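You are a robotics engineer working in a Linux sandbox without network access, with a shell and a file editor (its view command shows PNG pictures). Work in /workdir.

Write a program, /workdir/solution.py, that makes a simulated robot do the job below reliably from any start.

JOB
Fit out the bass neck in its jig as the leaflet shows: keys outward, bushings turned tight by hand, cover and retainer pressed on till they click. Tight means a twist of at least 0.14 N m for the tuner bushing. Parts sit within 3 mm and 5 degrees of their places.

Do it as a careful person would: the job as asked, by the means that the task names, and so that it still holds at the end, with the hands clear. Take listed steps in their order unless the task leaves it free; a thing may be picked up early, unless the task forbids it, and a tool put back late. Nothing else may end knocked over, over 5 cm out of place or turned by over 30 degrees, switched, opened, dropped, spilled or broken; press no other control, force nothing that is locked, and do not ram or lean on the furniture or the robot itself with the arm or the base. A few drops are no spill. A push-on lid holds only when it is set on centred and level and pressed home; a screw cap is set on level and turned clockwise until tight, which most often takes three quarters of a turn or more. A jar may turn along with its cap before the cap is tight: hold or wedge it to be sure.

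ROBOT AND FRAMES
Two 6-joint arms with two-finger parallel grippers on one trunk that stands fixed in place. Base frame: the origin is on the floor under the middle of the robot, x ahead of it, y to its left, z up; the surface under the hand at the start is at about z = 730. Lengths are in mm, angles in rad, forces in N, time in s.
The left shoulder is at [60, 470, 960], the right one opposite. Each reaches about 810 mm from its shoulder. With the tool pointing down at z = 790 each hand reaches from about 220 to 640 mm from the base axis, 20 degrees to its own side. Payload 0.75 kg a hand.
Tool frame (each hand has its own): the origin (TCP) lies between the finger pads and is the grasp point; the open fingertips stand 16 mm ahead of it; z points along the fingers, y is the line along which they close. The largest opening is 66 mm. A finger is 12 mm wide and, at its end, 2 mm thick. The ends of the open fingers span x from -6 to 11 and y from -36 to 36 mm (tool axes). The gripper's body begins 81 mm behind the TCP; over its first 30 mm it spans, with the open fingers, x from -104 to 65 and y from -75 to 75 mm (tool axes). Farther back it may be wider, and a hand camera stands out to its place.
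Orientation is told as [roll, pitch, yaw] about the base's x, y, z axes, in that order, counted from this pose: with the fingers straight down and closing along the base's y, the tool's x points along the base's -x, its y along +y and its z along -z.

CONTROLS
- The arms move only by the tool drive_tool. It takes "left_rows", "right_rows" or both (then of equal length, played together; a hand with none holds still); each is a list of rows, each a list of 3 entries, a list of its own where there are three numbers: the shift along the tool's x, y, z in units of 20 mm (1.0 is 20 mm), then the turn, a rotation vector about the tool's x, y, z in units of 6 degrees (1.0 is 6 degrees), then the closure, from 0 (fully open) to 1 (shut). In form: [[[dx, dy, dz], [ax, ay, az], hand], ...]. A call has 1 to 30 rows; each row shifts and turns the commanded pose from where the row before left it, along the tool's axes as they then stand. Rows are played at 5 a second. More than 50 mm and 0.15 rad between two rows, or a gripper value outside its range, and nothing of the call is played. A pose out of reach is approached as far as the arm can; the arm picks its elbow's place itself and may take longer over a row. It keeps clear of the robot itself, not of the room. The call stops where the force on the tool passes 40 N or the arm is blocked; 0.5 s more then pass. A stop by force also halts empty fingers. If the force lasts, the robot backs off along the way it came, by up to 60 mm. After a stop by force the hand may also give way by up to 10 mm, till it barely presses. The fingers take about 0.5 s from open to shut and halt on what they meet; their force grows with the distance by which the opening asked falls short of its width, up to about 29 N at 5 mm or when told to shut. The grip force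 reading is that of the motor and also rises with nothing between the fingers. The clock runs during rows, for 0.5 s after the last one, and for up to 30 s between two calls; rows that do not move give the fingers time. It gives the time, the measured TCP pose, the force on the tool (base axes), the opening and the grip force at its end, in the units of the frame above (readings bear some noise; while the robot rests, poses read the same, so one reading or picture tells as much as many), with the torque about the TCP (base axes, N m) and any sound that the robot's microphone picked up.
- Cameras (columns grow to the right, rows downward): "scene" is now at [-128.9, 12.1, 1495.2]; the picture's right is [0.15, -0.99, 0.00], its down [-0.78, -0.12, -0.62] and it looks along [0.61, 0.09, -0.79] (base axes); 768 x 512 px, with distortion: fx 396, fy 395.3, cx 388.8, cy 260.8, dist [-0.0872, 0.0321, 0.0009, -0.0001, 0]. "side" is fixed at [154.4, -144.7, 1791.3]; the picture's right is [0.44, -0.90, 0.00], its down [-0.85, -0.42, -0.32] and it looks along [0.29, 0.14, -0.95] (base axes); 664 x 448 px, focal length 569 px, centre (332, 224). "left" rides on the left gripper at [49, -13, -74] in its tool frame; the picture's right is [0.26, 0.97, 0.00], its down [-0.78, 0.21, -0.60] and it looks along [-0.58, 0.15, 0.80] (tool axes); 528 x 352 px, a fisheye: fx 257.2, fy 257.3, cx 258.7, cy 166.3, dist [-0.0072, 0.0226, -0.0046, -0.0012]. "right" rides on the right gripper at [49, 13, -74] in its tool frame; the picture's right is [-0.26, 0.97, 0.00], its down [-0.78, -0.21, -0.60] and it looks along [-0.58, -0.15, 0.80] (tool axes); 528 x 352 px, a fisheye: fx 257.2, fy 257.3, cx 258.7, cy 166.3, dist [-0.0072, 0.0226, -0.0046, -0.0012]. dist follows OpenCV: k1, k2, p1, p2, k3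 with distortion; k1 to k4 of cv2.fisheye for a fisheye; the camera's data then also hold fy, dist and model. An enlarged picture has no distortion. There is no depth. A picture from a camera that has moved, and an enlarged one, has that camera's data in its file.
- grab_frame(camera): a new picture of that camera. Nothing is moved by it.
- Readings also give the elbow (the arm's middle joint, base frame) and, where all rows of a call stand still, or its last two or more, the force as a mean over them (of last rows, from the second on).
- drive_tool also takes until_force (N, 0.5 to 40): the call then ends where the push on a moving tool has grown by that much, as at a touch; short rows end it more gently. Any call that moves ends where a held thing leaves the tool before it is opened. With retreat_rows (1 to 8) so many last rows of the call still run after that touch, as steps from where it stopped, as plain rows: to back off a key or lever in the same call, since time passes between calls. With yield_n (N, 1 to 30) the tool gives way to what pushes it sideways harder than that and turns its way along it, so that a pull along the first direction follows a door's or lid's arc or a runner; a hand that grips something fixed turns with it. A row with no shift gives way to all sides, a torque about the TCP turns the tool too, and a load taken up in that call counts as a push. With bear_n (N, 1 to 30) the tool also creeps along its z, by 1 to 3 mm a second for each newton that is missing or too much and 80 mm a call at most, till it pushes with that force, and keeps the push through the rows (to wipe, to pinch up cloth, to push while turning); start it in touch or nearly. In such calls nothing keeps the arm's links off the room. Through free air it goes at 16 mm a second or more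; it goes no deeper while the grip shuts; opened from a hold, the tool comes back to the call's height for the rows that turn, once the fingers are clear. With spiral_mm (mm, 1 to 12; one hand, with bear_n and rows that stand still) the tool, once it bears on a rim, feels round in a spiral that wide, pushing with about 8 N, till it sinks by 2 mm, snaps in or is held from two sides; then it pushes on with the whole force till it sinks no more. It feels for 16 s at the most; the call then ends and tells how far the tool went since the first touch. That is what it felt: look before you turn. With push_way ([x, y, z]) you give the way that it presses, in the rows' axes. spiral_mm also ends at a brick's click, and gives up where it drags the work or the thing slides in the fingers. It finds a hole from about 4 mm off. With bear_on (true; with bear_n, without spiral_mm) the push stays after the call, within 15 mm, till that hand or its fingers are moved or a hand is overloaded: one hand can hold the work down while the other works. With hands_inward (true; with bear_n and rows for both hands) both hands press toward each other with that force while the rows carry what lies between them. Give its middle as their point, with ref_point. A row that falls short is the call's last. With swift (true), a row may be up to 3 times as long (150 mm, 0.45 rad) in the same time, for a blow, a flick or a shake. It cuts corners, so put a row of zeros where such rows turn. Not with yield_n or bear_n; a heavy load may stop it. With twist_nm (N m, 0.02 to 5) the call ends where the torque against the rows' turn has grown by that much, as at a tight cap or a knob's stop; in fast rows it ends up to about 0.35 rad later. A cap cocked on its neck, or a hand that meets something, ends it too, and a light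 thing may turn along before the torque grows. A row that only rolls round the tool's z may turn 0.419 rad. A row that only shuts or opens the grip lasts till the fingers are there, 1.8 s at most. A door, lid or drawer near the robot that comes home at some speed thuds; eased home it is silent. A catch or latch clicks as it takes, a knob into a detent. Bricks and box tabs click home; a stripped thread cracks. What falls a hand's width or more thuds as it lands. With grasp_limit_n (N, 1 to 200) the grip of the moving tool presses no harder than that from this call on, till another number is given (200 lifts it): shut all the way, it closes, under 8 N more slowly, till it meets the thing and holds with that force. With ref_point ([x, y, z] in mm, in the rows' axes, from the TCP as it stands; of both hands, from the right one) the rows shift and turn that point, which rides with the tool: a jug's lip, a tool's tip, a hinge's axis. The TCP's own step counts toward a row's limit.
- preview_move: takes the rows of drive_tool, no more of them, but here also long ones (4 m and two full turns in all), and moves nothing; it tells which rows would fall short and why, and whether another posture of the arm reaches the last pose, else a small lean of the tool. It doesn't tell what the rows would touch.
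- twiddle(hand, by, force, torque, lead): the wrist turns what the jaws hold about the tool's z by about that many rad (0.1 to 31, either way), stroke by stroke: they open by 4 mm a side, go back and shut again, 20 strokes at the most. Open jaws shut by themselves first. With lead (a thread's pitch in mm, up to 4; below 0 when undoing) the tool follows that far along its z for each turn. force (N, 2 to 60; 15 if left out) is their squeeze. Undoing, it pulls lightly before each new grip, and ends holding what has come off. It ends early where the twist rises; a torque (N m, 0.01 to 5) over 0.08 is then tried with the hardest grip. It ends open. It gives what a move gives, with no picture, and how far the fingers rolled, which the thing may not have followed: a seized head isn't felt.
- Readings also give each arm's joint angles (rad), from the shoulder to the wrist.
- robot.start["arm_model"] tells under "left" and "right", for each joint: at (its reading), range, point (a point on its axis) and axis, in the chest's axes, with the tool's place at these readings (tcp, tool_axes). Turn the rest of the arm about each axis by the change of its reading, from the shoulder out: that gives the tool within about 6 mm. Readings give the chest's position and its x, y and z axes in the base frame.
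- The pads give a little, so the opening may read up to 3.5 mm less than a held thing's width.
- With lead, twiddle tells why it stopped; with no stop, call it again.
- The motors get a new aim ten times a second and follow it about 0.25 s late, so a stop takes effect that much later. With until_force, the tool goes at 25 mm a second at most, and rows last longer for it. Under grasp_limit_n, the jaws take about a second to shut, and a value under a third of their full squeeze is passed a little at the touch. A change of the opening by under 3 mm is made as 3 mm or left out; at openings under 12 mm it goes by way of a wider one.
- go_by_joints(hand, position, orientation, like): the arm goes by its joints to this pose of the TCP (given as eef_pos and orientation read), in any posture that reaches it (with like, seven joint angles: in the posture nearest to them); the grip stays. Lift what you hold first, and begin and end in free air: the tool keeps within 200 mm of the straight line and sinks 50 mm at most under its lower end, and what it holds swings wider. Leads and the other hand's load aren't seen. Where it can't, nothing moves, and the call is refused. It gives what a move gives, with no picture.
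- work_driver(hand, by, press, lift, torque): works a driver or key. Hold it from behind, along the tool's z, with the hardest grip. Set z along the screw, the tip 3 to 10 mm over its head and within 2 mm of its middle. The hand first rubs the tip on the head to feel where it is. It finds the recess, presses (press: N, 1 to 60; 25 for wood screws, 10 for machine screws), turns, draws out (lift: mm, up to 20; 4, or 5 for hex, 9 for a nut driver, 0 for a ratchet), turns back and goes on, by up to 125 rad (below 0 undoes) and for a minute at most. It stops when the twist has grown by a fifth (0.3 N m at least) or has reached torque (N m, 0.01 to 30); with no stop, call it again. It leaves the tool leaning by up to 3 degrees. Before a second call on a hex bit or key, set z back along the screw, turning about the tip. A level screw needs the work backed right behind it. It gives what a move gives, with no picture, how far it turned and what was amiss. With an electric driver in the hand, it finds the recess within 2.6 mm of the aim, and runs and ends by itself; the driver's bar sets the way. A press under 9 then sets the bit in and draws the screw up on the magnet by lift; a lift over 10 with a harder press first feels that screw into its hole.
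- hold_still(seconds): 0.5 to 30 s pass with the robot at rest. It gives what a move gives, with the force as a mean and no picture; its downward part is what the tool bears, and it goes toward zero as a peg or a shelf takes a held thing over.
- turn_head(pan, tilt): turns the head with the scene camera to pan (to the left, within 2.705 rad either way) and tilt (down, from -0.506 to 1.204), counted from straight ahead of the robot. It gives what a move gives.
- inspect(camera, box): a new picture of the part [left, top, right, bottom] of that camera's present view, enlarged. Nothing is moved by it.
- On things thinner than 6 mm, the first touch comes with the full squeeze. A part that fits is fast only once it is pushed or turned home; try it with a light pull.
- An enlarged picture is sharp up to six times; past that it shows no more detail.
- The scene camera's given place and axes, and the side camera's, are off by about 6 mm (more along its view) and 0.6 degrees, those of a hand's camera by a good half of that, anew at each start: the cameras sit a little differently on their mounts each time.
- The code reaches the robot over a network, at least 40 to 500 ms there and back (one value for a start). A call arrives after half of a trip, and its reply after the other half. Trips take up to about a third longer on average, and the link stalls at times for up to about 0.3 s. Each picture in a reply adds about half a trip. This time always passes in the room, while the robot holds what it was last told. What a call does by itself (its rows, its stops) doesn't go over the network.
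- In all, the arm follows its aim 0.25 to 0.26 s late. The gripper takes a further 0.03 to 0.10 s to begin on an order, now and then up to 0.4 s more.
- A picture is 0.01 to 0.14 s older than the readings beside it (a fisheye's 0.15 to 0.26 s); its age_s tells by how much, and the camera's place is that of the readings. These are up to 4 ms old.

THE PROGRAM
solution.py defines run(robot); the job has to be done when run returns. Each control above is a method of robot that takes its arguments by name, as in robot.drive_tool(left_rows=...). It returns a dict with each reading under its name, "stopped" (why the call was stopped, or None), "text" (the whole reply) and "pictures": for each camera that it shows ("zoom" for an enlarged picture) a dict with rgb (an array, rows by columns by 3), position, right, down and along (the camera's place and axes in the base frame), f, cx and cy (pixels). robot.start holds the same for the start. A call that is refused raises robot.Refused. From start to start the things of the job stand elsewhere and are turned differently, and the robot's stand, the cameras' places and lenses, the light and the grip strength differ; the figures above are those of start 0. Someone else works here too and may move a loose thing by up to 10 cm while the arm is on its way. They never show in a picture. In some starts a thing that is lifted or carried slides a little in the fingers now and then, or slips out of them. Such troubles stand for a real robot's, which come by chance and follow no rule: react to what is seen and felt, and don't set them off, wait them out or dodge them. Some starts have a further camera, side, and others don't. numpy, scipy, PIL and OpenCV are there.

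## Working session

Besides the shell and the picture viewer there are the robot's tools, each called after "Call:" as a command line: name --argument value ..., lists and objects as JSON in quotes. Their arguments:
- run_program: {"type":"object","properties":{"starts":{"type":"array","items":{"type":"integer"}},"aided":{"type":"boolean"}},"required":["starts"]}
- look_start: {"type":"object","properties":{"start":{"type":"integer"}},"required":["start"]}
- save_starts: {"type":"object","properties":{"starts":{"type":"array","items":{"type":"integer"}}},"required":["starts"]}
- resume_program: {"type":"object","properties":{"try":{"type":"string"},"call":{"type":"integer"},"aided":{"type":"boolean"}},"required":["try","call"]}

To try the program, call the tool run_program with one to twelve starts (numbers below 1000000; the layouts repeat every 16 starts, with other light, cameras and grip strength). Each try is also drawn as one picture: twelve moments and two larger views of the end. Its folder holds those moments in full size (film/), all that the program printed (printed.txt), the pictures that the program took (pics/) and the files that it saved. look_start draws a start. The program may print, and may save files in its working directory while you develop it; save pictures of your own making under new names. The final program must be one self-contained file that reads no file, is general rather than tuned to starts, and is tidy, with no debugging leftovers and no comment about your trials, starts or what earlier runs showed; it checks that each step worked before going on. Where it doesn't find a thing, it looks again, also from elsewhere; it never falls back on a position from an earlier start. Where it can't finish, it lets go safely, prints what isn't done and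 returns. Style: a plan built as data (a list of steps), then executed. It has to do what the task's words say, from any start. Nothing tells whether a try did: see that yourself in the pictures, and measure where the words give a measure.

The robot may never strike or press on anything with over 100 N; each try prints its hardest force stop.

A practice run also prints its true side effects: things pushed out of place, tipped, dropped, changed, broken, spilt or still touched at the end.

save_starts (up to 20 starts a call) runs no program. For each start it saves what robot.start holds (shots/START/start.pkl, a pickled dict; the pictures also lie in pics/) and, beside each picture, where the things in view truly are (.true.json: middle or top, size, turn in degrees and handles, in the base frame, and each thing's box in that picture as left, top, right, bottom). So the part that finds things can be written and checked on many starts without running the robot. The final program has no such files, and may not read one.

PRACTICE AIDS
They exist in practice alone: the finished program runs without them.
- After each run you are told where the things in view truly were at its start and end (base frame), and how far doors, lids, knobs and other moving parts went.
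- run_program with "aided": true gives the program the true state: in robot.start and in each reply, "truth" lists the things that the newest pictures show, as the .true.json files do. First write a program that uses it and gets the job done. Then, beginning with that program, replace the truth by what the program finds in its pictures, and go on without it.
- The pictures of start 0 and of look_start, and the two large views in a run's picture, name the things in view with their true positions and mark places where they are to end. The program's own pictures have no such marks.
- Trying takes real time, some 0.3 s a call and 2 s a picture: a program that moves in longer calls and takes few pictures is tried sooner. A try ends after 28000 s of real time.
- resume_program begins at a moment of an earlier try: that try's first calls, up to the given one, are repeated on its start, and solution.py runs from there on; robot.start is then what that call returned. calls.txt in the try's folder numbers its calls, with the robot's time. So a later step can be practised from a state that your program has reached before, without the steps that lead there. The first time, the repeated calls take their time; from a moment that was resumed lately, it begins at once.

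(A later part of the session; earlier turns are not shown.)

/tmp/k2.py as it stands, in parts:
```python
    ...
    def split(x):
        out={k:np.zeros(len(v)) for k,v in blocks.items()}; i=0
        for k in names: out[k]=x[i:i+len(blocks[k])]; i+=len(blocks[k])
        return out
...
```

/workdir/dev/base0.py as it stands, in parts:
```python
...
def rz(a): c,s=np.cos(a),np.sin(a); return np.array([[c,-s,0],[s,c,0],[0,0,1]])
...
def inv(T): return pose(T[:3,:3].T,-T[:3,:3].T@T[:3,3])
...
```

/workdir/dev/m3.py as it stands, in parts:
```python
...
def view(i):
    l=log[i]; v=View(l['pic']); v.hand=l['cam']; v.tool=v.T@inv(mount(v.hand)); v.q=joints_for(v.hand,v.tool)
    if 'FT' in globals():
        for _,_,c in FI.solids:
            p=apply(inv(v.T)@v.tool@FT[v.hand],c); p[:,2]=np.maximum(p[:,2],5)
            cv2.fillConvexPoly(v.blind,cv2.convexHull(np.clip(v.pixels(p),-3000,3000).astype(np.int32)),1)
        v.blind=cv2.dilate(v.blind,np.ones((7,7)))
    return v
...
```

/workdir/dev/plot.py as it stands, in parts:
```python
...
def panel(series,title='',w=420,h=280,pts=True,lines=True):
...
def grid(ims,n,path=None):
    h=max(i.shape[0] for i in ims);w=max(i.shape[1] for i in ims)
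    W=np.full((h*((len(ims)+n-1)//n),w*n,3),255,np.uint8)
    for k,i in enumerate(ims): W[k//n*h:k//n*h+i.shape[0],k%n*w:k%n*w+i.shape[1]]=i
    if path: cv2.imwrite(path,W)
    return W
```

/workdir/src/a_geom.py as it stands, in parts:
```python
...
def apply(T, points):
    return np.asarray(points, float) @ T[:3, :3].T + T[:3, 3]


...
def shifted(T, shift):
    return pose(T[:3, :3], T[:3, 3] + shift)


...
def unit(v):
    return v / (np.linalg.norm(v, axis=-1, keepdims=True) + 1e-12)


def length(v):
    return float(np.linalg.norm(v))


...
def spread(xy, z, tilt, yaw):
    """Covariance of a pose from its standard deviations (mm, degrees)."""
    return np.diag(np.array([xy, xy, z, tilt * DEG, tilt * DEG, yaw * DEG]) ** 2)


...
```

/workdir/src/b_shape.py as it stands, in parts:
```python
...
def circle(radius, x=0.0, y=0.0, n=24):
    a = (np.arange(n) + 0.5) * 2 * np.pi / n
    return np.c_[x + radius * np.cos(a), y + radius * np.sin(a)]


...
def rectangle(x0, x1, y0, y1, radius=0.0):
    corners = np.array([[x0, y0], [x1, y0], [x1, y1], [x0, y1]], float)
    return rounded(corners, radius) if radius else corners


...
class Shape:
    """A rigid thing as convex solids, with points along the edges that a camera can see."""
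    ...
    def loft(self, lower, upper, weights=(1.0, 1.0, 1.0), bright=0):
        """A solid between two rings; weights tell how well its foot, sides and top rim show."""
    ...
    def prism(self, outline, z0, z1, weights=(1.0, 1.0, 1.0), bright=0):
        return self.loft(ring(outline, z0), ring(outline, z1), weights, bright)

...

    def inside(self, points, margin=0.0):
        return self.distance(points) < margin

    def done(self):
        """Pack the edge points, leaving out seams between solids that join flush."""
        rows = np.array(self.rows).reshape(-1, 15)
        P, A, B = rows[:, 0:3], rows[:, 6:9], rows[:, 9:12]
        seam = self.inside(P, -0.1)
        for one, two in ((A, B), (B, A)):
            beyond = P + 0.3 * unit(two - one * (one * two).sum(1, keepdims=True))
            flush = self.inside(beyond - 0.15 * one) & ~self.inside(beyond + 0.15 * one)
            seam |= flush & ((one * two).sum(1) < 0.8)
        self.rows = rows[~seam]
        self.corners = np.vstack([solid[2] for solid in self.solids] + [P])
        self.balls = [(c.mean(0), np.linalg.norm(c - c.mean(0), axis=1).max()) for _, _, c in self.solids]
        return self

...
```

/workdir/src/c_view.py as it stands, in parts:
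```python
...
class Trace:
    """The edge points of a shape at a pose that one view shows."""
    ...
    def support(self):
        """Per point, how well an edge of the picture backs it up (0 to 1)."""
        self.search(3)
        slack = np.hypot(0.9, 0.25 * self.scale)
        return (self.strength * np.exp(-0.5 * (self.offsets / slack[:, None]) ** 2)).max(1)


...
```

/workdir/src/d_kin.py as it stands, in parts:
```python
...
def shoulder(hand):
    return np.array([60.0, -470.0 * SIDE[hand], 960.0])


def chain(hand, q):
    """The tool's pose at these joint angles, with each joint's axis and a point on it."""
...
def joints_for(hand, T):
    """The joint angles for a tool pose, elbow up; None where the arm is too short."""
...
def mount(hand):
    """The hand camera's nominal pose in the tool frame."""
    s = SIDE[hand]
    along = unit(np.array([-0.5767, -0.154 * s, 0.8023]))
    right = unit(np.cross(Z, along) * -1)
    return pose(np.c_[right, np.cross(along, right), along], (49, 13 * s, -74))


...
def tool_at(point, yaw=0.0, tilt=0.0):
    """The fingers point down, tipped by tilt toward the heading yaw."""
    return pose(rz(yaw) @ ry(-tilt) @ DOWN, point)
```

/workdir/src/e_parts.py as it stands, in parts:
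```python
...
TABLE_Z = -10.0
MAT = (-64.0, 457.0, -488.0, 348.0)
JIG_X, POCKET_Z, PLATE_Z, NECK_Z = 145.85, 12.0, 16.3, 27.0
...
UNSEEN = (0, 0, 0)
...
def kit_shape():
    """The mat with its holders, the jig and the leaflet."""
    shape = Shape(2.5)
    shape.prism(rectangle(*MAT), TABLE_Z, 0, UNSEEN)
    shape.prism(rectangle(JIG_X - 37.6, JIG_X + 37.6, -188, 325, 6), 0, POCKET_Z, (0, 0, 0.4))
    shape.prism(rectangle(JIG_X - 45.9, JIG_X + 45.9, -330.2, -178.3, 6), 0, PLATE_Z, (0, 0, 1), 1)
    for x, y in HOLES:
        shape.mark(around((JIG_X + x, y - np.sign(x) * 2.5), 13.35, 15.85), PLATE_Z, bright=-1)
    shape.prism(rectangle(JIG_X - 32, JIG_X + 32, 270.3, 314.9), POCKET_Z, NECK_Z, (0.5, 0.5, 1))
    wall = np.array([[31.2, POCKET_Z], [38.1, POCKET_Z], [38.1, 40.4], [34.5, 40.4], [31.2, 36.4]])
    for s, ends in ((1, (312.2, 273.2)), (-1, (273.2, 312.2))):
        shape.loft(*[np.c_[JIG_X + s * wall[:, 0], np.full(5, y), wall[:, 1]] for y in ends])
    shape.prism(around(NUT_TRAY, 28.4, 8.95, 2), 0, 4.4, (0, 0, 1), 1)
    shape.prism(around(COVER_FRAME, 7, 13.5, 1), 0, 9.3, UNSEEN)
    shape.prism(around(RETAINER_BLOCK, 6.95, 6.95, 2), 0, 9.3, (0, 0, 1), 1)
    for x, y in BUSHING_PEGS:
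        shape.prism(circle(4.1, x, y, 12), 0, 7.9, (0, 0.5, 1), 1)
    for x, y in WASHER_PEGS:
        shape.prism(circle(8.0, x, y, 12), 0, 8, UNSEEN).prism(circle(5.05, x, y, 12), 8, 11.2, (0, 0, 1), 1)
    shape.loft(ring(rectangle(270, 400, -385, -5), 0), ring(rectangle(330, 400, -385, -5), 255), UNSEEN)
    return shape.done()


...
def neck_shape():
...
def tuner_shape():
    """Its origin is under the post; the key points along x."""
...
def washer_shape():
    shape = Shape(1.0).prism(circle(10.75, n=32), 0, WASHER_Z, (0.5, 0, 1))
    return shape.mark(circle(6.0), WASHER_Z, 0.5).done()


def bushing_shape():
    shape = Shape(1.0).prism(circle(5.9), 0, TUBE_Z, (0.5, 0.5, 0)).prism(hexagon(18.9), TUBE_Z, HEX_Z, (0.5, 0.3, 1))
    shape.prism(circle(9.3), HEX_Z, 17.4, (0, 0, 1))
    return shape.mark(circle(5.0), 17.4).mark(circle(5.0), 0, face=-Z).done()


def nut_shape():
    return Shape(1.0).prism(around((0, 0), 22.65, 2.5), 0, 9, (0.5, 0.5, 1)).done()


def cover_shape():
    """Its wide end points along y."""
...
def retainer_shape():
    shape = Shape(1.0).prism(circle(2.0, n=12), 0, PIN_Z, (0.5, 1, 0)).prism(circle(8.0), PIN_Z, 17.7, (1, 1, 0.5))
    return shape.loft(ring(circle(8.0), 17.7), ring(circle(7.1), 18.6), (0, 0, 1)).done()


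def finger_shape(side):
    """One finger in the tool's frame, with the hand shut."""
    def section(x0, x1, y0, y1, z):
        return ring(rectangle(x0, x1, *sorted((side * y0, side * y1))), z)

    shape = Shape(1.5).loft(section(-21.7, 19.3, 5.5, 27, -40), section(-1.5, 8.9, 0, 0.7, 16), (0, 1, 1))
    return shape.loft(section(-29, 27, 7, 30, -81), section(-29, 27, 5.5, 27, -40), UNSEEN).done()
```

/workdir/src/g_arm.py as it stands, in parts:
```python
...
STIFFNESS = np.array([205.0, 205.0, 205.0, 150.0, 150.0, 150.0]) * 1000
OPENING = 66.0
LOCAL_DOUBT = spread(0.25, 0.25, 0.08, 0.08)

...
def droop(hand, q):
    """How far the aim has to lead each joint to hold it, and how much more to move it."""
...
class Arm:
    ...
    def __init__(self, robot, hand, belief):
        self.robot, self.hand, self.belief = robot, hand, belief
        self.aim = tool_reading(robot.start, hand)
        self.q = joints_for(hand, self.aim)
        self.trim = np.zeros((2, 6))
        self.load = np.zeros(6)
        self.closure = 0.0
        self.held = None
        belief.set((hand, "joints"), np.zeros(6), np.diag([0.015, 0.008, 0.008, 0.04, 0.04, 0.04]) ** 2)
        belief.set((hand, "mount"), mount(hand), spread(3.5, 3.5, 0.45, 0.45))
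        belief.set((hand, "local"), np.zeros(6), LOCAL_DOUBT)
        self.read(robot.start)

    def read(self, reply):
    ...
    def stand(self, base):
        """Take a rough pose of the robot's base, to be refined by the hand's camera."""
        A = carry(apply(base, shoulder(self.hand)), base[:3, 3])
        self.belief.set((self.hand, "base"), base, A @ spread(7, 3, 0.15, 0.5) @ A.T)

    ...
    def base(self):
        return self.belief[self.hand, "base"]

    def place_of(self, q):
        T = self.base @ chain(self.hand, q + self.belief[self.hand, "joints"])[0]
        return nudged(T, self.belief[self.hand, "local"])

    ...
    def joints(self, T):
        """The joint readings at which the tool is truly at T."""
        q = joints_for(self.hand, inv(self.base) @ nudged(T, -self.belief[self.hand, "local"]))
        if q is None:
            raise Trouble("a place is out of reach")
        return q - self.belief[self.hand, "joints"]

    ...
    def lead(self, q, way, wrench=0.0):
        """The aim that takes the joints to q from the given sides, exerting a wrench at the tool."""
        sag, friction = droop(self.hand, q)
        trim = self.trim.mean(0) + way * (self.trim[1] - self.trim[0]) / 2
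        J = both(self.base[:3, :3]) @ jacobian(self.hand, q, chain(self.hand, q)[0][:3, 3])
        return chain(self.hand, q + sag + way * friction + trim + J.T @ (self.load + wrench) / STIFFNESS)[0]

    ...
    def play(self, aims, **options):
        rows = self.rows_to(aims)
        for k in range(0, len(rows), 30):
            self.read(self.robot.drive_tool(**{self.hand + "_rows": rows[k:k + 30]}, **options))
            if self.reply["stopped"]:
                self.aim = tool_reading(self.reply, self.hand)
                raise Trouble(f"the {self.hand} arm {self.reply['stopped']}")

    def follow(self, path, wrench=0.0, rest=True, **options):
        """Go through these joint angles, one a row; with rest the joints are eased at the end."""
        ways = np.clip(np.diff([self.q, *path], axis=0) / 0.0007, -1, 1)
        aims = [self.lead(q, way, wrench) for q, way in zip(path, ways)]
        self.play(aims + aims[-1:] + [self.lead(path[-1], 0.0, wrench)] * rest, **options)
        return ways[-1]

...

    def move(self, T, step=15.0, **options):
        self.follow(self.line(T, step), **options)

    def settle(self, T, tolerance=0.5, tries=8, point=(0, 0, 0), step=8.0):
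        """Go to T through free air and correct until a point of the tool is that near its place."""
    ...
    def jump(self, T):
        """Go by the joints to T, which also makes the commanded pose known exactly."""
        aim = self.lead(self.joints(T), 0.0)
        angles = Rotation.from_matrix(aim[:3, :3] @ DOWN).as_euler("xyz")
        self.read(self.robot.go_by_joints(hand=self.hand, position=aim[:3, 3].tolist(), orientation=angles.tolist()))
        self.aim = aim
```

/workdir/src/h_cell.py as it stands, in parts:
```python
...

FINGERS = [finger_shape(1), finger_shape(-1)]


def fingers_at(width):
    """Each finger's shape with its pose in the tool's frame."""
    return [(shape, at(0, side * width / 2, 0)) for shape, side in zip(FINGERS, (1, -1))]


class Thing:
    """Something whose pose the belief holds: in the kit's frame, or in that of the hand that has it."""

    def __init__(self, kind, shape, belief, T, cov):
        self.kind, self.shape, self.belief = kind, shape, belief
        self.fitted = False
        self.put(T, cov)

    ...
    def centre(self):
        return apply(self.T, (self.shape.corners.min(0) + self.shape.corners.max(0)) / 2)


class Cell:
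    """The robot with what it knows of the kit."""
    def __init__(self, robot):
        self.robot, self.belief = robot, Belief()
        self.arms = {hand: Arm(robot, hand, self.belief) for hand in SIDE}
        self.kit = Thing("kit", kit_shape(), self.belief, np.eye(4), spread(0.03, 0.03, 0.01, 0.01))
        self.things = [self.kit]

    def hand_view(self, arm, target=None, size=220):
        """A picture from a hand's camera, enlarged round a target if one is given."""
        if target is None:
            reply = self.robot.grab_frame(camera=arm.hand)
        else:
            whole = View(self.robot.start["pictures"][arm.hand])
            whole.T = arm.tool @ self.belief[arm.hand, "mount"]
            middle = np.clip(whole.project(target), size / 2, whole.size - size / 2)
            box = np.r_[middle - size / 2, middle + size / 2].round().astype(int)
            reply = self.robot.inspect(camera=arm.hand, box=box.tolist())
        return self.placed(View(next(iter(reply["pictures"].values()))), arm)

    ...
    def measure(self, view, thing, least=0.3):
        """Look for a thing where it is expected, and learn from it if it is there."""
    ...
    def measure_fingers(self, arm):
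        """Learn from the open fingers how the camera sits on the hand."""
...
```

```bash
cd /workdir; python - <<'E'
import re
def sub(f,a,b):
    s=open(f).read(); assert s.count(a)==1,(f,a,s.count(a)); open(f,'w').write(s.replace(a,b))
sub('src/b_shape.py','''    def inside(self, points, margin=0.0):''','''    def nearest(self, points, cap):
        """About how near any of the points comes, if nearer than cap."""
        near = ((self.boxes[:, 0] < points.max(0) + cap) & (self.boxes[:, 1] > points.min(0) - cap)).all(1)
        return min([cap] + [(points @ self.solids[k][0].T - self.solids[k][1]).max(1).min() for k in np.flatnonzero(near)])

    def inside(self, points, margin=0.0):''')
sub('src/b_shape.py','''        self.balls =''','''        self.boxes = np.array([(c.min(0), c.max(0)) for _, _, c in self.solids])
        self.middle = (self.corners.min(0) + self.corners.max(0)) / 2
        self.radius = np.linalg.norm(self.corners - self.middle, axis=1).max()
        self.balls =''')
sub('src/e_parts.py','''    shape.prism(rectangle(*MAT), TABLE_Z, 0, UNSEEN)
''','''    shape.prism(rectangle(-120, 700, -1000, 900), TABLE_Z - 40, TABLE_Z, UNSEEN).prism(rectangle(*MAT), TABLE_Z, 0, UNSEEN)
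''')
sub('src/e_parts.py','circle(8.0, x, y, 12), 0, 8','circle(7.2, x, y, 12), 0, 8')
sub('src/e_parts.py','''    return shape.loft(section(-29, 27, 7, 30, -81), section(-29, 27, 5.5, 27, -40), UNSEEN).done()
''','''    return shape.loft(section(-29, 27, 7, 30, -81), section(-29, 27, 5.5, 27, -40), UNSEEN).done()


def palm_shape():
    """The gripper's body and its camera in the tool's frame, with some room round them."""
    shape = Shape(12).prism(rectangle(-108, 69, -79, 79), -200, -77)
    return shape.prism(rectangle(30, 72, -36, 36), -77, -63).done()


SHAPES = {"kit": kit_shape(), "neck": neck_shape(), "tuner": tuner_shape(), "washer": washer_shape(),
          "bushing": bushing_shape(), "nut": nut_shape(), "cover": cover_shape(), "retainer": retainer_shape(),
          "finger": finger_shape(1), "thumb": finger_shape(-1), "palm": palm_shape()}
''')
sub('src/h_cell.py','''FINGERS = [finger_shape(1), finger_shape(-1)]

''','''REACH = 597.0
PARKING = {"left": tool_at((300, 600, 950), 0.3), "right": tool_at((300, -640, 950), -0.3)}

''')
sub('src/h_cell.py','''    return [(shape, at(0, side * width / 2, 0)) for shape, side in zip(FINGERS, (1, -1))]''','''    return [(SHAPES["finger"], at(0, width / 2, 0)), (SHAPES["thumb"], at(0, -width / 2, 0))]


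def room_between(one, T, two, U, cap):
    """About how far apart two shapes are at these poses, if less than cap."""
    if length(apply(T, one.middle) - apply(U, two.middle)) > one.radius + two.radius + cap:
        return cap
    relative = inv(U) @ T
    return one.nearest(apply(inv(relative), two.corners), two.nearest(apply(relative, one.corners), cap))''')
sub('src/h_cell.py','''    def __init__(self, kind, shape, belief, T, cov):
        self.kind, self.shape, self.belief = kind, shape, belief''','''    def __init__(self, kind, belief, T, cov):
        self.kind, self.shape, self.belief = kind, SHAPES[kind], belief''')
sub('src/h_cell.py','''        return apply(self.T, (self.shape.corners.min(0) + self.shape.corners.max(0)) / 2)''','''        return apply(self.T, self.shape.middle)''')
sub('src/h_cell.py','''Thing("kit", kit_shape(), self''','''Thing("kit", self''')
sub('src/h_cell.py','''    def hand_view(self''','''    def room(self, tool, width, load=None, skip=(), cap=25.0):
        """How near a hand, and the (shape, pose in the hand) that it carries, comes to anything."""
        parts = fingers_at(width) + [(SHAPES["palm"], np.eye(4))] + ([load] if load else [])
        for thing in self.things:
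            if not thing.holder and thing not in skip:
                for shape, place in parts:
                    cap = room_between(shape, tool @ place, thing.shape, thing.T, cap)
        return cap

    def travel(self, arm, T, step=45.0):
        """Take a hand to T by the lowest way that is clear, after the other has made room."""
        for other in self.arms.values():
            if other is not arm and not other.parked:
                self.park(other)
        self.cross(arm, T, step)
        arm.parked = False

    def park(self, arm):
        self.cross(arm, arm.base @ PARKING[arm.hand], 45.0)
        arm.parked = True

    def cross(self, arm, T, step):
        load = arm.held and (arm.held.shape, self.belief[arm.held])
        ends = [arm.tool, T]
        least = [self.room(end, arm.width, load) - 1.0 for end in ends]
        best = (-np.inf, None)
        for level in (-50, 70, 100, 140, 200, 280, 360):
            tops = [arm.raised(end, max(0.0, level - end[2, 3])) for end in ends]
            path = arm.paced([arm.q, *tops, arm.joints(T)], step)
            spare = np.inf
            for tool in map(arm.place_of, arm.paced(path, 20.0) if len(path) > 1 else path):
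                need = min([20.0] + [room + 0.15 * length(tool[:3, 3] - end[:3, 3]) for room, end in zip(least, ends)])
                spare = min(spare, self.room(tool, arm.width, load) - need)
            best = max(best, (spare, path), key=lambda way: way[0])
            if spare >= 0:
                break
        arm.follow(best[1])

    def hand_view(self''')
sub('src/g_arm.py','''        self.held = None
''','''        self.held = None
        self.parked = False
''')
sub('src/g_arm.py','''    def move(self, T, step''','''    def raised(self, T, height):
        """The joint angles for T lifted by a height, drawn in where the arm is too short for that."""
        T = shifted(T, height * Z)
        out = apply(T, -HAND * Z) - apply(self.base, shoulder(self.hand))
        return self.joints(shifted(T, -unit(out) * max(0.0, length(out) - REACH) * (height > 0)))

    def paced(self, corners, step):
        """Joint angles, one a row, along a way through these, with a gentle start and end."""
        dense = np.vstack([np.linspace(a, b, 8, endpoint=False) for a, b in zip(corners, corners[1:])] + [corners[-1]])
        poses = [chain(self.hand, q)[0] for q in dense]
        rows = np.cumsum([0] + [max(length(twist[:3]) / step, length(twist[3:]) / min(0.135, step / 200)) + 1e-6
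                                for twist in map(gap, poses, poses[1:])])
        counts = np.arange(1, int(rows[-1]) + 4)
        marks = np.cumsum(np.minimum(2.6, np.minimum(counts, counts[::-1])))
        return np.array([np.interp(marks / marks[-1] * rows[-1], rows, angles) for angles in dense.T]).T

    def move(self, T, step''')
sub('src/g_arm.py','''OPENING = 66.0
''','''OPENING, REACH = 66.0, 597.0
''')
sub('src/h_cell.py','''REACH = 597.0
''','')
E
cat > dev/harness.py <<'E'
# ------------------------------------------------------------ dev harness
import pickle, os, sys, time, types
np.set_printoptions(precision=2,suppress=True,linewidth=200)
class Proxy:
    def __init__(s,robot): s.robot=robot; s.start=robot.start; s.Refused=robot.Refused; s.calls=0; s.truth=robot.start.get('truth'); s.t=robot.start['t']
    def __getattr__(s,name):
        f=getattr(s.robot,name)
        def call(**k):
            r=f(**k); s.calls+=1; s.last=r; s.truth=r.get('truth') or s.truth; s.t=r.get('t',s.t)
            for line in r['text'].split('\n'):
                if any(w in line.lower() for w in ('sound','click','thud','crack','heard')): print('   [%d] %s'%(s.calls,line[:200]))
            return r
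        return call
class _P(pickle.Pickler):
    def persistent_id(s,o):
        if isinstance(o,Proxy): return ('robot',)
        if isinstance(o,Shape):
            for k,v in SHAPES.items():
                if v is o: return ('shape',k)
        if isinstance(o,(type,types.FunctionType)) and globals().get(o.__name__) is o and o.__module__==Shape.__module__: return ('g',o.__name__)
class _U(pickle.Unpickler):
    def persistent_load(s,p): return s.robot if p[0]=='robot' else SHAPES[p[1]] if p[0]=='shape' else globals()[p[1]]
def checkpoint(cell,name,**extra):
    rb=cell.robot
    with open(f'state_{name}.pkl','wb') as f: _P(f).dump((cell,extra,rb.calls,rb.start,rb.truth))
    print(f'== checkpoint {name} call {rb.calls} t {rb.t}')
def restore(robot,path):
    with open(path,'rb') as f:
        u=_U(f); u.robot=robot; cell,extra,robot.calls,robot.start,robot.truth=u.load()
    return cell,extra
def overlay(view,items,txt=None):
    im=view.rgb[...,::-1].copy()
    for shape,T,others in items:
        t=Trace(view,shape,T,others,most=1200)
        if not len(t.uv): continue
        for u,q in zip(t.uv,t.support()):
            cv2.circle(im,(int(u[0]*16),int(u[1]*16)),10,(255,255,0) if q>.4 else (0,0,255),-1,cv2.LINE_AA,4)
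    if txt: cv2.putText(im,txt,(5,15),0,.5,(0,255,255))
    return im
def shot(cell,view,txt=''):
    items=[(t.shape,t.T,[(o.shape,o.T) for o in cell.things if o is not t]) for t in cell.things]
    cv2.imwrite(f'ov_{cell.robot.calls:04d}.jpg',overlay(view,items,f'{cell.robot.calls} {txt}'),[1,88])
def six(g): return '['+' '.join('%.2f'%v for v in g[:3])+' | '+' '.join('%.1f'%(v/DEG) for v in g[3:])+']'
def truth_list(rb,n):
    out=[]
    for t in (rb.truth['things'] if isinstance(rb.truth,dict) else rb.truth):
        c=np.array(t['centre'])-(n[0],n[1],740); z=t['foot_top_z'][0]-740; y=t['yaw']*DEG; k=t['name'].split()[-1]
        if k=='tuner': y+=np.pi/2; c=c-rz(y)@(21.3,-6.8,0)
        if k in('nut','neck'): y+=np.pi/2
        out.append((k,at(c[0],c[1],z,y),t))
    return out
def truth_setup(cell):
    rb=cell.robot; things=rb.truth['things'] if isinstance(rb.truth,dict) else rb.truth
    cell.n=n=[t['centre'] for t in things if 'neck' in t['name']][0][:2]
    for a in cell.arms.values(): a.stand(inv(at(n[0],n[1],740)))
    for k,T,t in truth_list(rb,n):
        if t['tilt']<3: cell.things.append(Thing(k,cell.belief,T,spread(1,.1,.1,.3 if k=='neck' else 3)))
E
cat > dev/mk <<'E'
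#!/bin/bash
# mk EXPERIMENT.py : solution.py = sources + harness + experiment
cd /workdir; { for f in src/[a-y]_*.py dev/harness.py "$@"; do cat $f; echo; echo; done; } > solution.py; python -c "import ast;ast.parse(open('/workdir/solution.py').read())"
E
chmod +x dev/mk
cat > dev/ov <<'E'
#!/usr/bin/env python
# ov RUN [first last [cols [size]]] or ov RUN n1,n2,n3 : montage of overlays -> /tmp/a.png
import sys,glob,cv2,re
exec(open('/workdir/dev/plot.py').read())
d=glob.glob('/workdir/runs/'+sys.argv[1]+'*')[0]; fs=sorted(glob.glob(d+'/ov_*.jpg')); num=lambda f:int(re.findall(r'ov_(\d+)',f)[0]); a=sys.argv[2:]
if a and ',' in a[0]: want=[int(x) for x in a[0].split(',') if x]; fs=[f for f in fs if num(f) in want]; a=[0,0]+a[1:]
elif a: fs=[f for f in fs if int(a[0])<=num(f)<=int(a[1])]
cols=int(a[2]) if len(a)>2 else 4; size=int(a[3]) if len(a)>3 else 400
ims=[cv2.imread(f) for f in fs[:24]]; ims=[cv2.resize(i,None,fx=size/i.shape[1],fy=size/i.shape[1],interpolation=cv2.INTER_AREA) for i in ims]
grid(ims,min(cols,len(ims)),'/tmp/a.png'); print([num(f) for f in fs])
E
chmod +x dev/ov
cat > dev/e1.py <<'E'
def bearing(arm,p):
    d=np.asarray(p)-apply(arm.base,shoulder(arm.hand)); return np.arctan2(d[1],d[0])
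def reachable(arm,T):
    out=apply(T,-HAND*Z)-apply(arm.base,shoulder(arm.hand))
    if length(out)>REACH: return False
    q=arm.joints(T); return (q>JOINT_LOW+.08).all() and (q<JOINT_HIGH-.08).all() and q[4]>.25
def looking(arm,target,distance,swing,tilt):
    for extra in np.arange(0,60,4)*DEG:
        T=tool_at(target,bearing(arm,target)+swing*(1-extra),min(tilt+extra,50*DEG))@at(25,0,-distance)
        if reachable(arm,T): return T
def look(cell,arm,target,things,size=220,txt=''):
    v=cell.hand_view(arm,target,size); T0=v.T.copy(); P=apply(arm.tool,(0,0,45))
    fs=[cell.measure(v,t) for t in things]; d=apply(v.T@inv(T0),P)-P
    print(f'  [{cell.robot.calls}] look',arm.hand,txt,'moved',d,' '.join(f'{t.kind}:{f.score:.2f}/{f.span:.0f}' for t,f in zip(things,fs))); shot(cell,v,txt); return fs
def calibrate(cell):
    neck=[t for t in cell.things if t.kind=='neck'][0]
    for a in cell.arms.values(): a.jump(a.base@PARKING[a.hand]); a.parked=True
    for h,target in (('right',(JIG_X,-270,16)),('left',(JIG_X-30,270,20))):
        a=cell.arms[h]; f=cell.measure_fingers(a); print('fingers',round(f.score,2))
        for k,(d,s,t) in enumerate(((130,0,0),(90,30,10),(80,-60,0),(70,-30,40),(70,60,35),(70,90,-10),(80,-90,20))):
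            cell.travel(a,looking(a,np.array(target,float),d,s*DEG,t*DEG))
            look(cell,a,None if k<2 else target,[cell.kit,neck],300)
        print(h,cell.belief[h,'joints']/DEG,six(gap(mount(h),cell.belief[h,'mount'])))
def run(robot):
    cell=Cell(Proxy(robot)); truth_setup(cell); calibrate(cell); checkpoint(cell,'cal')
    a=cell.arms['left']; rng=np.random.default_rng(0)
    for k in range(8):
        p=np.array([rng.uniform(100,250),rng.uniform(100,300),100]); T=looking(a,p,0,rng.uniform(-1,1),rng.uniform(0,.6))
        cell.travel(a,shifted(T,30*Z)); print('travel',six(gap(shifted(T,30*Z),a.tool)),end=' ')
        c=cell.robot.calls; a.move(T,8); print('move',six(gap(T,a.tool)),end=' ')
        ok=a.settle(T,0.4); print('settle',ok,cell.robot.calls-c,six(gap(T,a.tool)))
    print(a.trim*1000, cell.robot.t)
E
dev/mk dev/e1.py
```

```text
(no output)
```

Call:
run_program --starts '[5]' --aided true

```text
start 5: the program ran to its end; ended at 191 s after 98 calls; force stops 0; side effects: none; picture: runs/016_start5/film.png
truly, at the start (base frame, mm): bass neck middle [344.0, 45.0, 753.0], turned -90.0 degrees; bass tuner middle [626.0, 381.0, 766.0], turned 45.0 degrees; tuner washer middle [416.0, 275.0, 749.0], turned -90.0 degrees; bass tuner middle [590.0, 278.0, 766.0], turned -90.0 degrees; tuner washer middle [416.0, 219.0, 749.0], turned -90.0 degrees; bass tuner middle [590.0, 216.0, 766.0], turned -90.0 degrees; tuner washer middle [416.0, 163.0, 749.0], turned -90.0 degrees; bass tuner middle [590.0, 154.0, 766.0], turned -90.0 degrees; tuner washer middle [416.0, 107.0, 749.0], turned -90.0 degrees; bass tuner middle [590.0, 92.0, 766.0], turned -90.0 degrees; tuner washer middle [416.0, 51.0, 749.0], turned -90.0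 degrees; bone nut middle [358.0, -315.0, 744.0], turned 92.0 degrees; tuner bushing middle [405.0, -327.0, 748.0], turned -4.0 degrees; tuner bushing middle [453.0, -403.0, 748.0], turned -90.0 degrees; tuner bushing middle [504.0, -376.0, 748.0], turned 120.0 degrees; tuner bushing middle [541.0, -403.0, 748.0], turned -90.0 degrees
truly, at the end (base frame, mm): bass neck middle [344.0, 45.0, 753.0], turned -90.0 degrees; bass tuner middle [626.0, 381.0, 766.0], turned 45.0 degrees; tuner washer middle [416.0, 275.0, 749.0], turned -90.0 degrees; bass tuner middle [590.0, 278.0, 766.0], turned -90.0 degrees; tuner washer middle [416.0, 219.0, 749.0], turned -90.0 degrees; bass tuner middle [590.0, 216.0, 766.0], turned -90.0 degrees; tuner washer middle [416.0, 163.0, 749.0], turned -90.0 degrees; bass tuner middle [590.0, 154.0, 766.0], turned -90.0 degrees; tuner washer middle [416.0, 107.0, 749.0], turned -90.0 degrees; bass tuner middle [590.0, 92.0, 766.0], turned -90.0 degrees; tuner washer middle [416.0, 51.0, 749.0], turned -90.0 degrees; bone nut middle [358.0, -315.0, 744.0], turned 92.0 degrees; tuner bushing middle [405.0, -327.0, 748.0], turned -4.0 degrees; tuner bushing middle [453.0, -403.0, 748.0], turned -90.0 degrees; tuner bushing middle [504.0, -376.0, 748.0], turned 120.0 degrees; tuner bushing middle [541.0, -403.0, 748.0], turned -90.0 degrees
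fingers 0.73
  [5] look right  moved [-5.06  1.4   2.11] kit:0.90/1232 neck:0.66/297
  [7] look right  moved [ 0.15 -1.11 -0.3 ] kit:0.94/1228 neck:0.88/495
  [9] look right  moved [ 2.25 -2.05  0.63] kit:0.97/2075 neck:0.96/193
  [11] look right  moved [4.66 0.59 1.85] kit:0.93/1634 neck:0.98/317
  [13] look right  moved [-1.24  0.41 -0.27] kit:0.87/1661 neck:0.42/586
  [15] look right  moved [ 0.8  -0.75  0.09] kit:0.98/2020 neck:0.77/391
  [17] look right  moved [ 0.29 -0.41 -0.01] kit:0.97/2145 neck:0.95/209
right [-1.27 -0.21  0.37  5.36  1.41  0.14] [6.11 0.10 -2.83 | 0.3 -0.3 0.1]
fingers 0.8
  [21] look left  moved [1.83 6.01 0.23] kit:0.66/754 neck:0.79/332
  [23] look left  moved [-0.13  3.4   0.32] kit:0.72/931 neck:0.80/208
  [25] look left  moved [-1.06 -1.34 -0.33] kit:0.76/1420 neck:0.94/661
  [27] look left  moved [ 2.85 -3.85  1.18] kit:0.73/876 neck:0.89/670
  [29] look left  moved [-0.99  0.09 -0.16] kit:0.75/1070 neck:0.85/501
  [31] look left  moved [-0.03  1.11 -0.32] kit:0.85/1160 neck:0.94/487
  [33] look left  moved [ 0.01 -0.12  0.11] kit:0.79/1873 neck:0.70/951
left [ 0.62  0.15 -0.13 -3.55  2.61 -0.22] [3.68 1.19 -0.28 | 0.1 0.2 -0.2]
== checkpoint cal call 33 t 82.0
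travel [-0.41 0.41 -0.14 | 0.1 -0.1 -0.0] move [1.94 -0.04 1.83 | 0.0 -0.2 0.0] settle False 9 [1.04 -1.23 1.99 | -0.1 -0.3 0.0]
travel [-0.05 0.02 0.71 | 0.1 -0.1 0.4] move [-0.77 -0.34 1.39 | 0.2 0.0 -0.0] settle True 6 [0.17 -0.03 0.25 | 0.0 0.0 0.2]
travel [1.17 -0.16 1.63 | 0.1 -0.1 0.3] move [0.23 -0.20 1.20 | -0.0 -0.2 0.2] settle True 5 [0.13 -0.12 -0.10 | -0.0 -0.2 0.3]
travel [0.24 0.70 -0.33 | 0.1 0.0 -0.1] move [1.85 -0.22 3.03 | -0.1 -0.4 0.1] settle False 9 [1.61 0.27 0.80 | -0.2 -0.2 -0.0]
travel [-0.92 0.07 -1.58 | 0.0 -0.0 0.1] move [-0.46 0.23 -0.67 | 0.2 0.1 0.2] settle True 5 [-0.37 0.04 -0.28 | -0.3 -0.2 -0.2]
travel [0.56 -0.61 0.27 | 0.1 -0.0 0.1] move [-2.59 1.23 -0.54 | 0.2 0.4 0.1] settle True 5 [0.02 -0.04 0.39 | -0.0 0.2 0.0]
travel [0.76 -0.42 0.18 | 0.2 -0.0 0.1] move [-0.06 -0.39 -0.69 | 0.2 0.1 0.0] settle False 9 [0.42 -0.53 -1.00 | -0.1 -0.1 -0.2]
travel [1.81 -0.34 -0.52 | -0.2 -0.5 0.1] move [0.33 0.31 -0.86 | 0.0 0.1 0.2] settle False 9 [0.45 0.09 -0.17 | 0.0 -0.2 0.1]
[[ -1.9   -6.96   1.79  -1.17 -12.65   0.18]
 [  0.37   2.14  13.67  -0.17   0.79   1.46]] 190.7
```

```bash
cd /workdir; sed -i 's/\[0.015, 0.008, 0.008, 0.04, 0.04, 0.04\]/[0.018, 0.008, 0.008, 0.055, 0.05, 0.05]/' src/g_arm.py; sed -n 30,36p runs/016_start5/calls.txt; python - <<'E'
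s=open('/workdir/dev/e1.py').read(); open('/workdir/dev/common.py','w').write(s[:s.index('def run(')])
E
cat > dev/e2.py <<'E'
def run(robot):
    cell,_=restore(Proxy(robot),'/workdir/runs/016_start5/state_cal.pkl')
    a=cell.arms['left']; rng=np.random.default_rng(0); log=[]
    for k in range(3):
        p=np.array([(100,200,250)[k],(300,200,100)[k],100.]); T=looking(a,p,0,0.3,0.3)
        cell.travel(a,T); q0=a.joints(T); sag,fr=droop(a.hand,q0)
        for n in range(40):
            q=q0+rng.normal(size=6)*rng.choice([.001,.003,.008]); before=a.q.copy(); way=np.sign(q-before)
            peak=q+sag+way*fr; A=chain(a.hand,peak)[0]; hold=rng.choice([1,3])
            a.play([A]*hold); mid=a.q.copy()
            a.play([chain(a.hand,q+sag)[0]]); log.append((k,hold,before,q,mid,a.q.copy(),sag,fr))
    pickle.dump(log,open('log.pkl','wb'))
E
dev/mk dev/common.py dev/e2.py
```

```text
30 74.8 s drive_tool
31 75.0 s inspect
32 82.0 s drive_tool
33 82.2 s inspect
34 85.3 s drive_tool
35 87.6 s drive_tool
36 89.0 s drive_tool
```

Call:
resume_program --try "016_start5" --call 33

```text
start 5: the program ran to its end; ended at 346 s after 243 calls; force stops 0; side effects: none; picture: runs/017_start5/film.png
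truly, at the start (base frame, mm): bass neck middle [344.0, 45.0, 753.0], turned -90.0 degrees; bass tuner middle [626.0, 381.0, 766.0], turned 45.0 degrees; tuner washer middle [416.0, 275.0, 749.0], turned -90.0 degrees; bass tuner middle [590.0, 278.0, 766.0], turned -90.0 degrees; tuner washer middle [416.0, 219.0, 749.0], turned -90.0 degrees; bass tuner middle [590.0, 216.0, 766.0], turned -90.0 degrees; tuner washer middle [416.0, 163.0, 749.0], turned -90.0 degrees; bass tuner middle [590.0, 154.0, 766.0], turned -90.0 degrees; tuner washer middle [416.0, 107.0, 749.0], turned -90.0 degrees; bass tuner middle [590.0, 92.0, 766.0], turned -90.0 degrees; tuner washer middle [416.0, 51.0, 749.0], turned -90.0 degrees; bone nut middle [358.0, -315.0, 744.0], turned 92.0 degrees; tuner bushing middle [405.0, -327.0, 748.0], turned -4.0 degrees; tuner bushing middle [453.0, -403.0, 748.0], turned -90.0 degrees; tuner bushing middle [504.0, -376.0, 748.0], turned 120.0 degrees; tuner bushing middle [541.0, -403.0, 748.0], turned -90.0 degrees
truly, at the end (base frame, mm): bass neck middle [344.0, 45.0, 753.0], turned -90.0 degrees; bass tuner middle [626.0, 381.0, 766.0], turned 45.0 degrees; tuner washer middle [416.0, 275.0, 749.0], turned -90.0 degrees; bass tuner middle [590.0, 278.0, 766.0], turned -90.0 degrees; tuner washer middle [416.0, 219.0, 749.0], turned -90.0 degrees; bass tuner middle [590.0, 216.0, 766.0], turned -90.0 degrees; tuner washer middle [416.0, 163.0, 749.0], turned -90.0 degrees; bass tuner middle [590.0, 154.0, 766.0], turned -90.0 degrees; tuner washer middle [416.0, 107.0, 749.0], turned -90.0 degrees; bass tuner middle [590.0, 92.0, 766.0], turned -90.0 degrees; tuner washer middle [416.0, 51.0, 749.0], turned -90.0 degrees; bone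 nut middle [358.0, -315.0, 744.0], turned 92.0 degrees; tuner bushing middle [405.0, -327.0, 748.0], turned -4.0 degrees; tuner bushing middle [453.0, -403.0, 748.0], turned -90.0 degrees; tuner bushing middle [504.0, -376.0, 748.0], turned 120.0 degrees; tuner bushing middle [541.0, -403.0, 748.0], turned -90.0 degrees
```

```bash
cd /workdir; tail -2 runs/017_start5/calls.txt; cat > /tmp/v.py <<'E'
exec(open('/workdir/dev/lib.py').read())
log=pickle.load(open('/workdir/runs/017_start5/log.pkl','rb'))
ims=[]
for kind in (0,1):
  for j in range(6):
    S=[]
    for k in range(3):
        L=[l for l in log if l[0]==k]
        x=[(l[3]-l[2])[j]*1000 for l in L]; y=[((l[4]-l[3]) if kind==0 else (l[5]-l[4]))[j]*1000 for l in L]; S.append((x,y))
    ims.append(panel(S,f'j{j} '+('miss vs step','relax vs step')[kind],lines=False,w=330,h=260))
grid(ims,6,'/tmp/a.png')
for k in range(3): l=[l for l in log if l[0]==k][0]; print(l[2],l[6]*1000,l[7]*1000)
E
python /tmp/v.py
```

```text
275 345.0 s drive_tool
276 346.0 s drive_tool
[ 0.37  0.19  2.21 -0.18  0.43  0.58] [  0.   -17.43  -4.48  -0.33  -1.68   0.  ] [ 2.2  16.54  4.5   2.5   2.5   2.5 ]
[ 0.48  0.52  1.65 -0.09  0.65  0.46] [  0.   -23.88  -5.37  -0.35  -1.76   0.  ] [ 2.2  19.46  4.5   2.5   2.5   2.5 ]
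[ 0.57  0.8   1.12 -0.05  0.9   0.4 ] [  0.   -28.38  -6.05  -0.34  -1.79   0.  ] [ 2.2  21.49  4.5   2.5   2.5   2.5 ]
```

View /tmp/a.png

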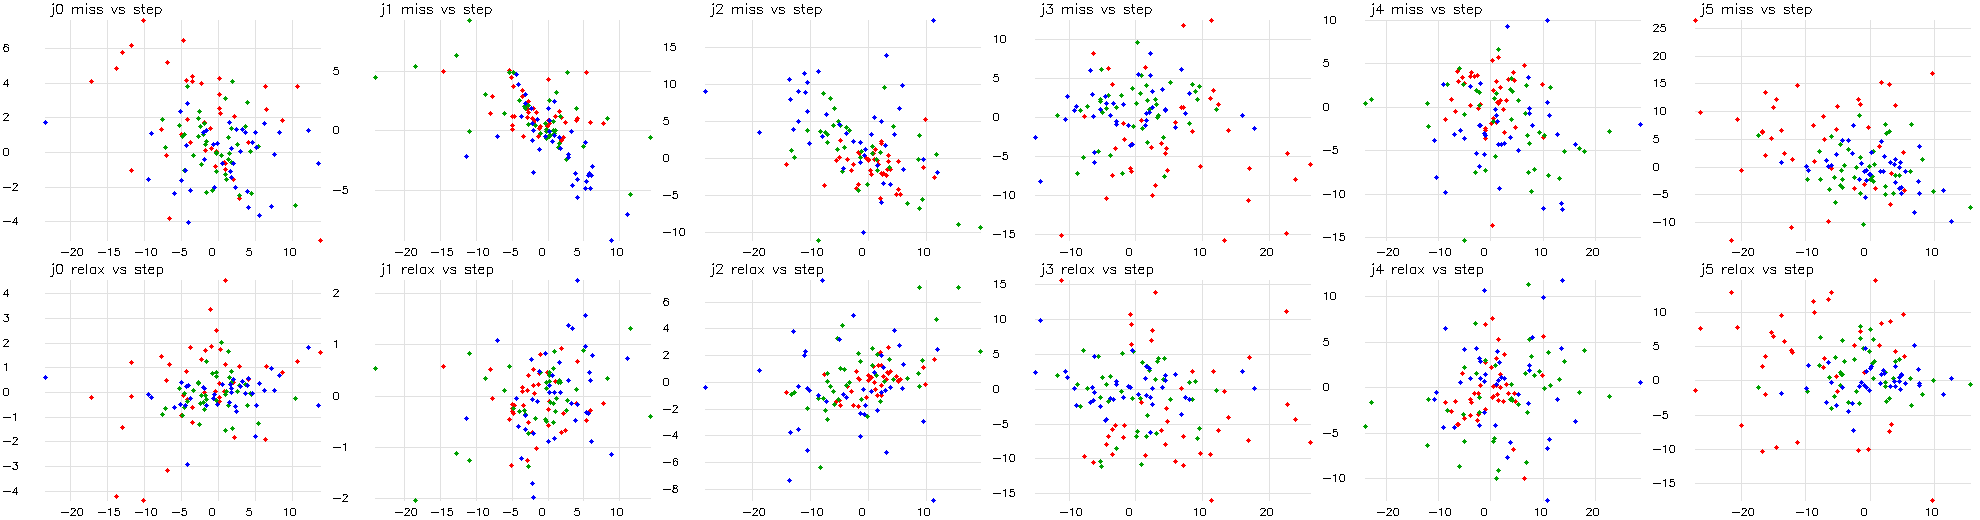

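```bash
cd /workdir; cat > dev/e3.py <<'E'
def run(robot):
    cell,_=restore(Proxy(robot),'/workdir/runs/016_start5/state_cal.pkl')
    a=cell.arms['left']; rng=np.random.default_rng(0); log=[]
    for k in range(3):
        p=np.array([(100,200,250)[k],(300,200,100)[k],100.]); T=looking(a,p,0,0.3,0.3)
        cell.travel(a,T); q0=a.joints(T); sag,fr=droop(a.hand,q0)
        for mode,(d,shares) in enumerate(((  (0,0,8),(1,1,0,0)),((4,4,8),(1,1,0,0)),((4,4,8),(1,1,.4,0,0)),((8,8,16),(1,1,.6,.25,0,0)))):
            q1=a.joints(shifted(T,rz(bearing(a,p))@np.array(d,float))); E=[]
            for n in range(10):
                q=q0+rng.normal(size=6)*.001; way=np.sign(q0-q1)
                aims=[a.lead(q+(q1-q0)*s,-way if i<2 else way) for i,s in enumerate(shares)]+[a.lead(q,0.)]
                a.play(aims); E.append(gap(a.place_of(q),a.tool)[:3]@rz(bearing(a,p)))
            print(k,mode,((q1-q0)*1000).round(),'mean',np.mean(E,0),'sd',np.std(E,0,ddof=1))
E
dev/mk dev/common.py dev/e3.py
```

```text
(no output)
```

Call:
resume_program --try "016_start5" --call 33

```text
start 5: the program ran to its end; ended at 320 s after 123 calls; force stops 0; side effects: none; picture: runs/018_start5/film.png
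truly, at the start (base frame, mm): bass neck middle [344.0, 45.0, 753.0], turned -90.0 degrees; bass tuner middle [626.0, 381.0, 766.0], turned 45.0 degrees; tuner washer middle [416.0, 275.0, 749.0], turned -90.0 degrees; bass tuner middle [590.0, 278.0, 766.0], turned -90.0 degrees; tuner washer middle [416.0, 219.0, 749.0], turned -90.0 degrees; bass tuner middle [590.0, 216.0, 766.0], turned -90.0 degrees; tuner washer middle [416.0, 163.0, 749.0], turned -90.0 degrees; bass tuner middle [590.0, 154.0, 766.0], turned -90.0 degrees; tuner washer middle [416.0, 107.0, 749.0], turned -90.0 degrees; bass tuner middle [590.0, 92.0, 766.0], turned -90.0 degrees; tuner washer middle [416.0, 51.0, 749.0], turned -90.0 degrees; bone nut middle [358.0, -315.0, 744.0], turned 92.0 degrees; tuner bushing middle [405.0, -327.0, 748.0], turned -4.0 degrees; tuner bushing middle [453.0, -403.0, 748.0], turned -90.0 degrees; tuner bushing middle [504.0, -376.0, 748.0], turned 120.0 degrees; tuner bushing middle [541.0, -403.0, 748.0], turned -90.0 degrees
truly, at the end (base frame, mm): bass neck middle [344.0, 45.0, 753.0], turned -90.0 degrees; bass tuner middle [626.0, 381.0, 766.0], turned 45.0 degrees; tuner washer middle [416.0, 275.0, 749.0], turned -90.0 degrees; bass tuner middle [590.0, 278.0, 766.0], turned -90.0 degrees; tuner washer middle [416.0, 219.0, 749.0], turned -90.0 degrees; bass tuner middle [590.0, 216.0, 766.0], turned -90.0 degrees; tuner washer middle [416.0, 163.0, 749.0], turned -90.0 degrees; bass tuner middle [590.0, 154.0, 766.0], turned -90.0 degrees; tuner washer middle [416.0, 107.0, 749.0], turned -90.0 degrees; bass tuner middle [590.0, 92.0, 766.0], turned -90.0 degrees; tuner washer middle [416.0, 51.0, 749.0], turned -90.0 degrees; bone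 nut middle [358.0, -315.0, 744.0], turned 92.0 degrees; tuner bushing middle [405.0, -327.0, 748.0], turned -4.0 degrees; tuner bushing middle [453.0, -403.0, 748.0], turned -90.0 degrees; tuner bushing middle [504.0, -376.0, 748.0], turned 120.0 degrees; tuner bushing middle [541.0, -403.0, 748.0], turned -90.0 degrees
0 0 [ -0. -21.  -6.  12.  27. -13.] mean [ 0.43 -0.5   1.51] sd [1.06 0.88 0.74]
0 1 [-13. -12. -21.  21.  29. -34.] mean [ 1.95 -0.46  2.03] sd [0.57 0.82 0.67]
0 2 [-13. -12. -21.  21.  29. -34.] mean [ 0.73 -0.55  0.75] sd [0.82 0.58 0.57]
0 3 [-27. -22. -42.  39.  59. -66.] mean [0.89 0.45 1.59] sd [0.81 0.64 0.97]
1 0 [ -0. -15.  -6.   4.  20.  -5.] mean [ 0.98 -1.75  2.42] sd [0.98 1.04 1.03]
1 1 [ -9.  -4. -25.   9.  27. -19.] mean [1.95 0.16 1.79] sd [0.96 1.1  1.55]
1 2 [ -9.  -4. -25.   9.  27. -19.] mean [ 1.17 -0.41  1.36] sd [1.34 1.02 1.4 ]
1 3 [-19.  -7. -50.  17.  55. -36.] mean [ 1.22 -0.35  2.36] sd [0.74 0.74 0.65]
2 0 [ -0. -11.  -7.   2.  18.  -3.] mean [-0.52  0.69  2.  ] sd [1.64 1.06 2.17]
2 1 [ -8.   4. -36.   5.  31. -13.] mean [ 0.39 -0.73 -0.24] sd [1.18 0.77 2.46]
2 2 [ -8.   4. -36.   5.  31. -13.] mean [ 0.06 -0.87  0.25] sd [0.73 1.22 1.11]
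2 3 [-15.  10. -75.  10.  63. -27.] mean [ 0.14 -0.34  0.02] sd [1.01 0.83 1.67]
```

```bash
cd /workdir; cat > /tmp/v.py <<'E'
exec(open('/workdir/dev/lib.py').read())
log=pickle.load(open('/workdir/runs/015_start1/log.pkl','rb'))
ims=[]
for h in ('right','left'):
  T0=tool_at([500,470*-SIDE[h],880]); q0=joints_for(h,T0)
  for tag in (('stair',.5,1),('stair',2,1),('stair',8,1),('rep',0,0),('rep',1,0)):
    L=[l for l in log if l[0]==tag and l[1]==h]
    Q=np.array([joints_for(h,T0@l[4])-joints_for(h,T0@l[3]) for l in L])*1000
    ims.append(panel([(range(len(L)),Q[:,j]-(Q[:,j].mean() if j in(1,2,4) else 0)) for j in range(6)],f'{h} {tag}',w=390,h=330))
grid(ims,5,'/tmp/a.png')
E
python /tmp/v.py
```

```text
(no output)
```

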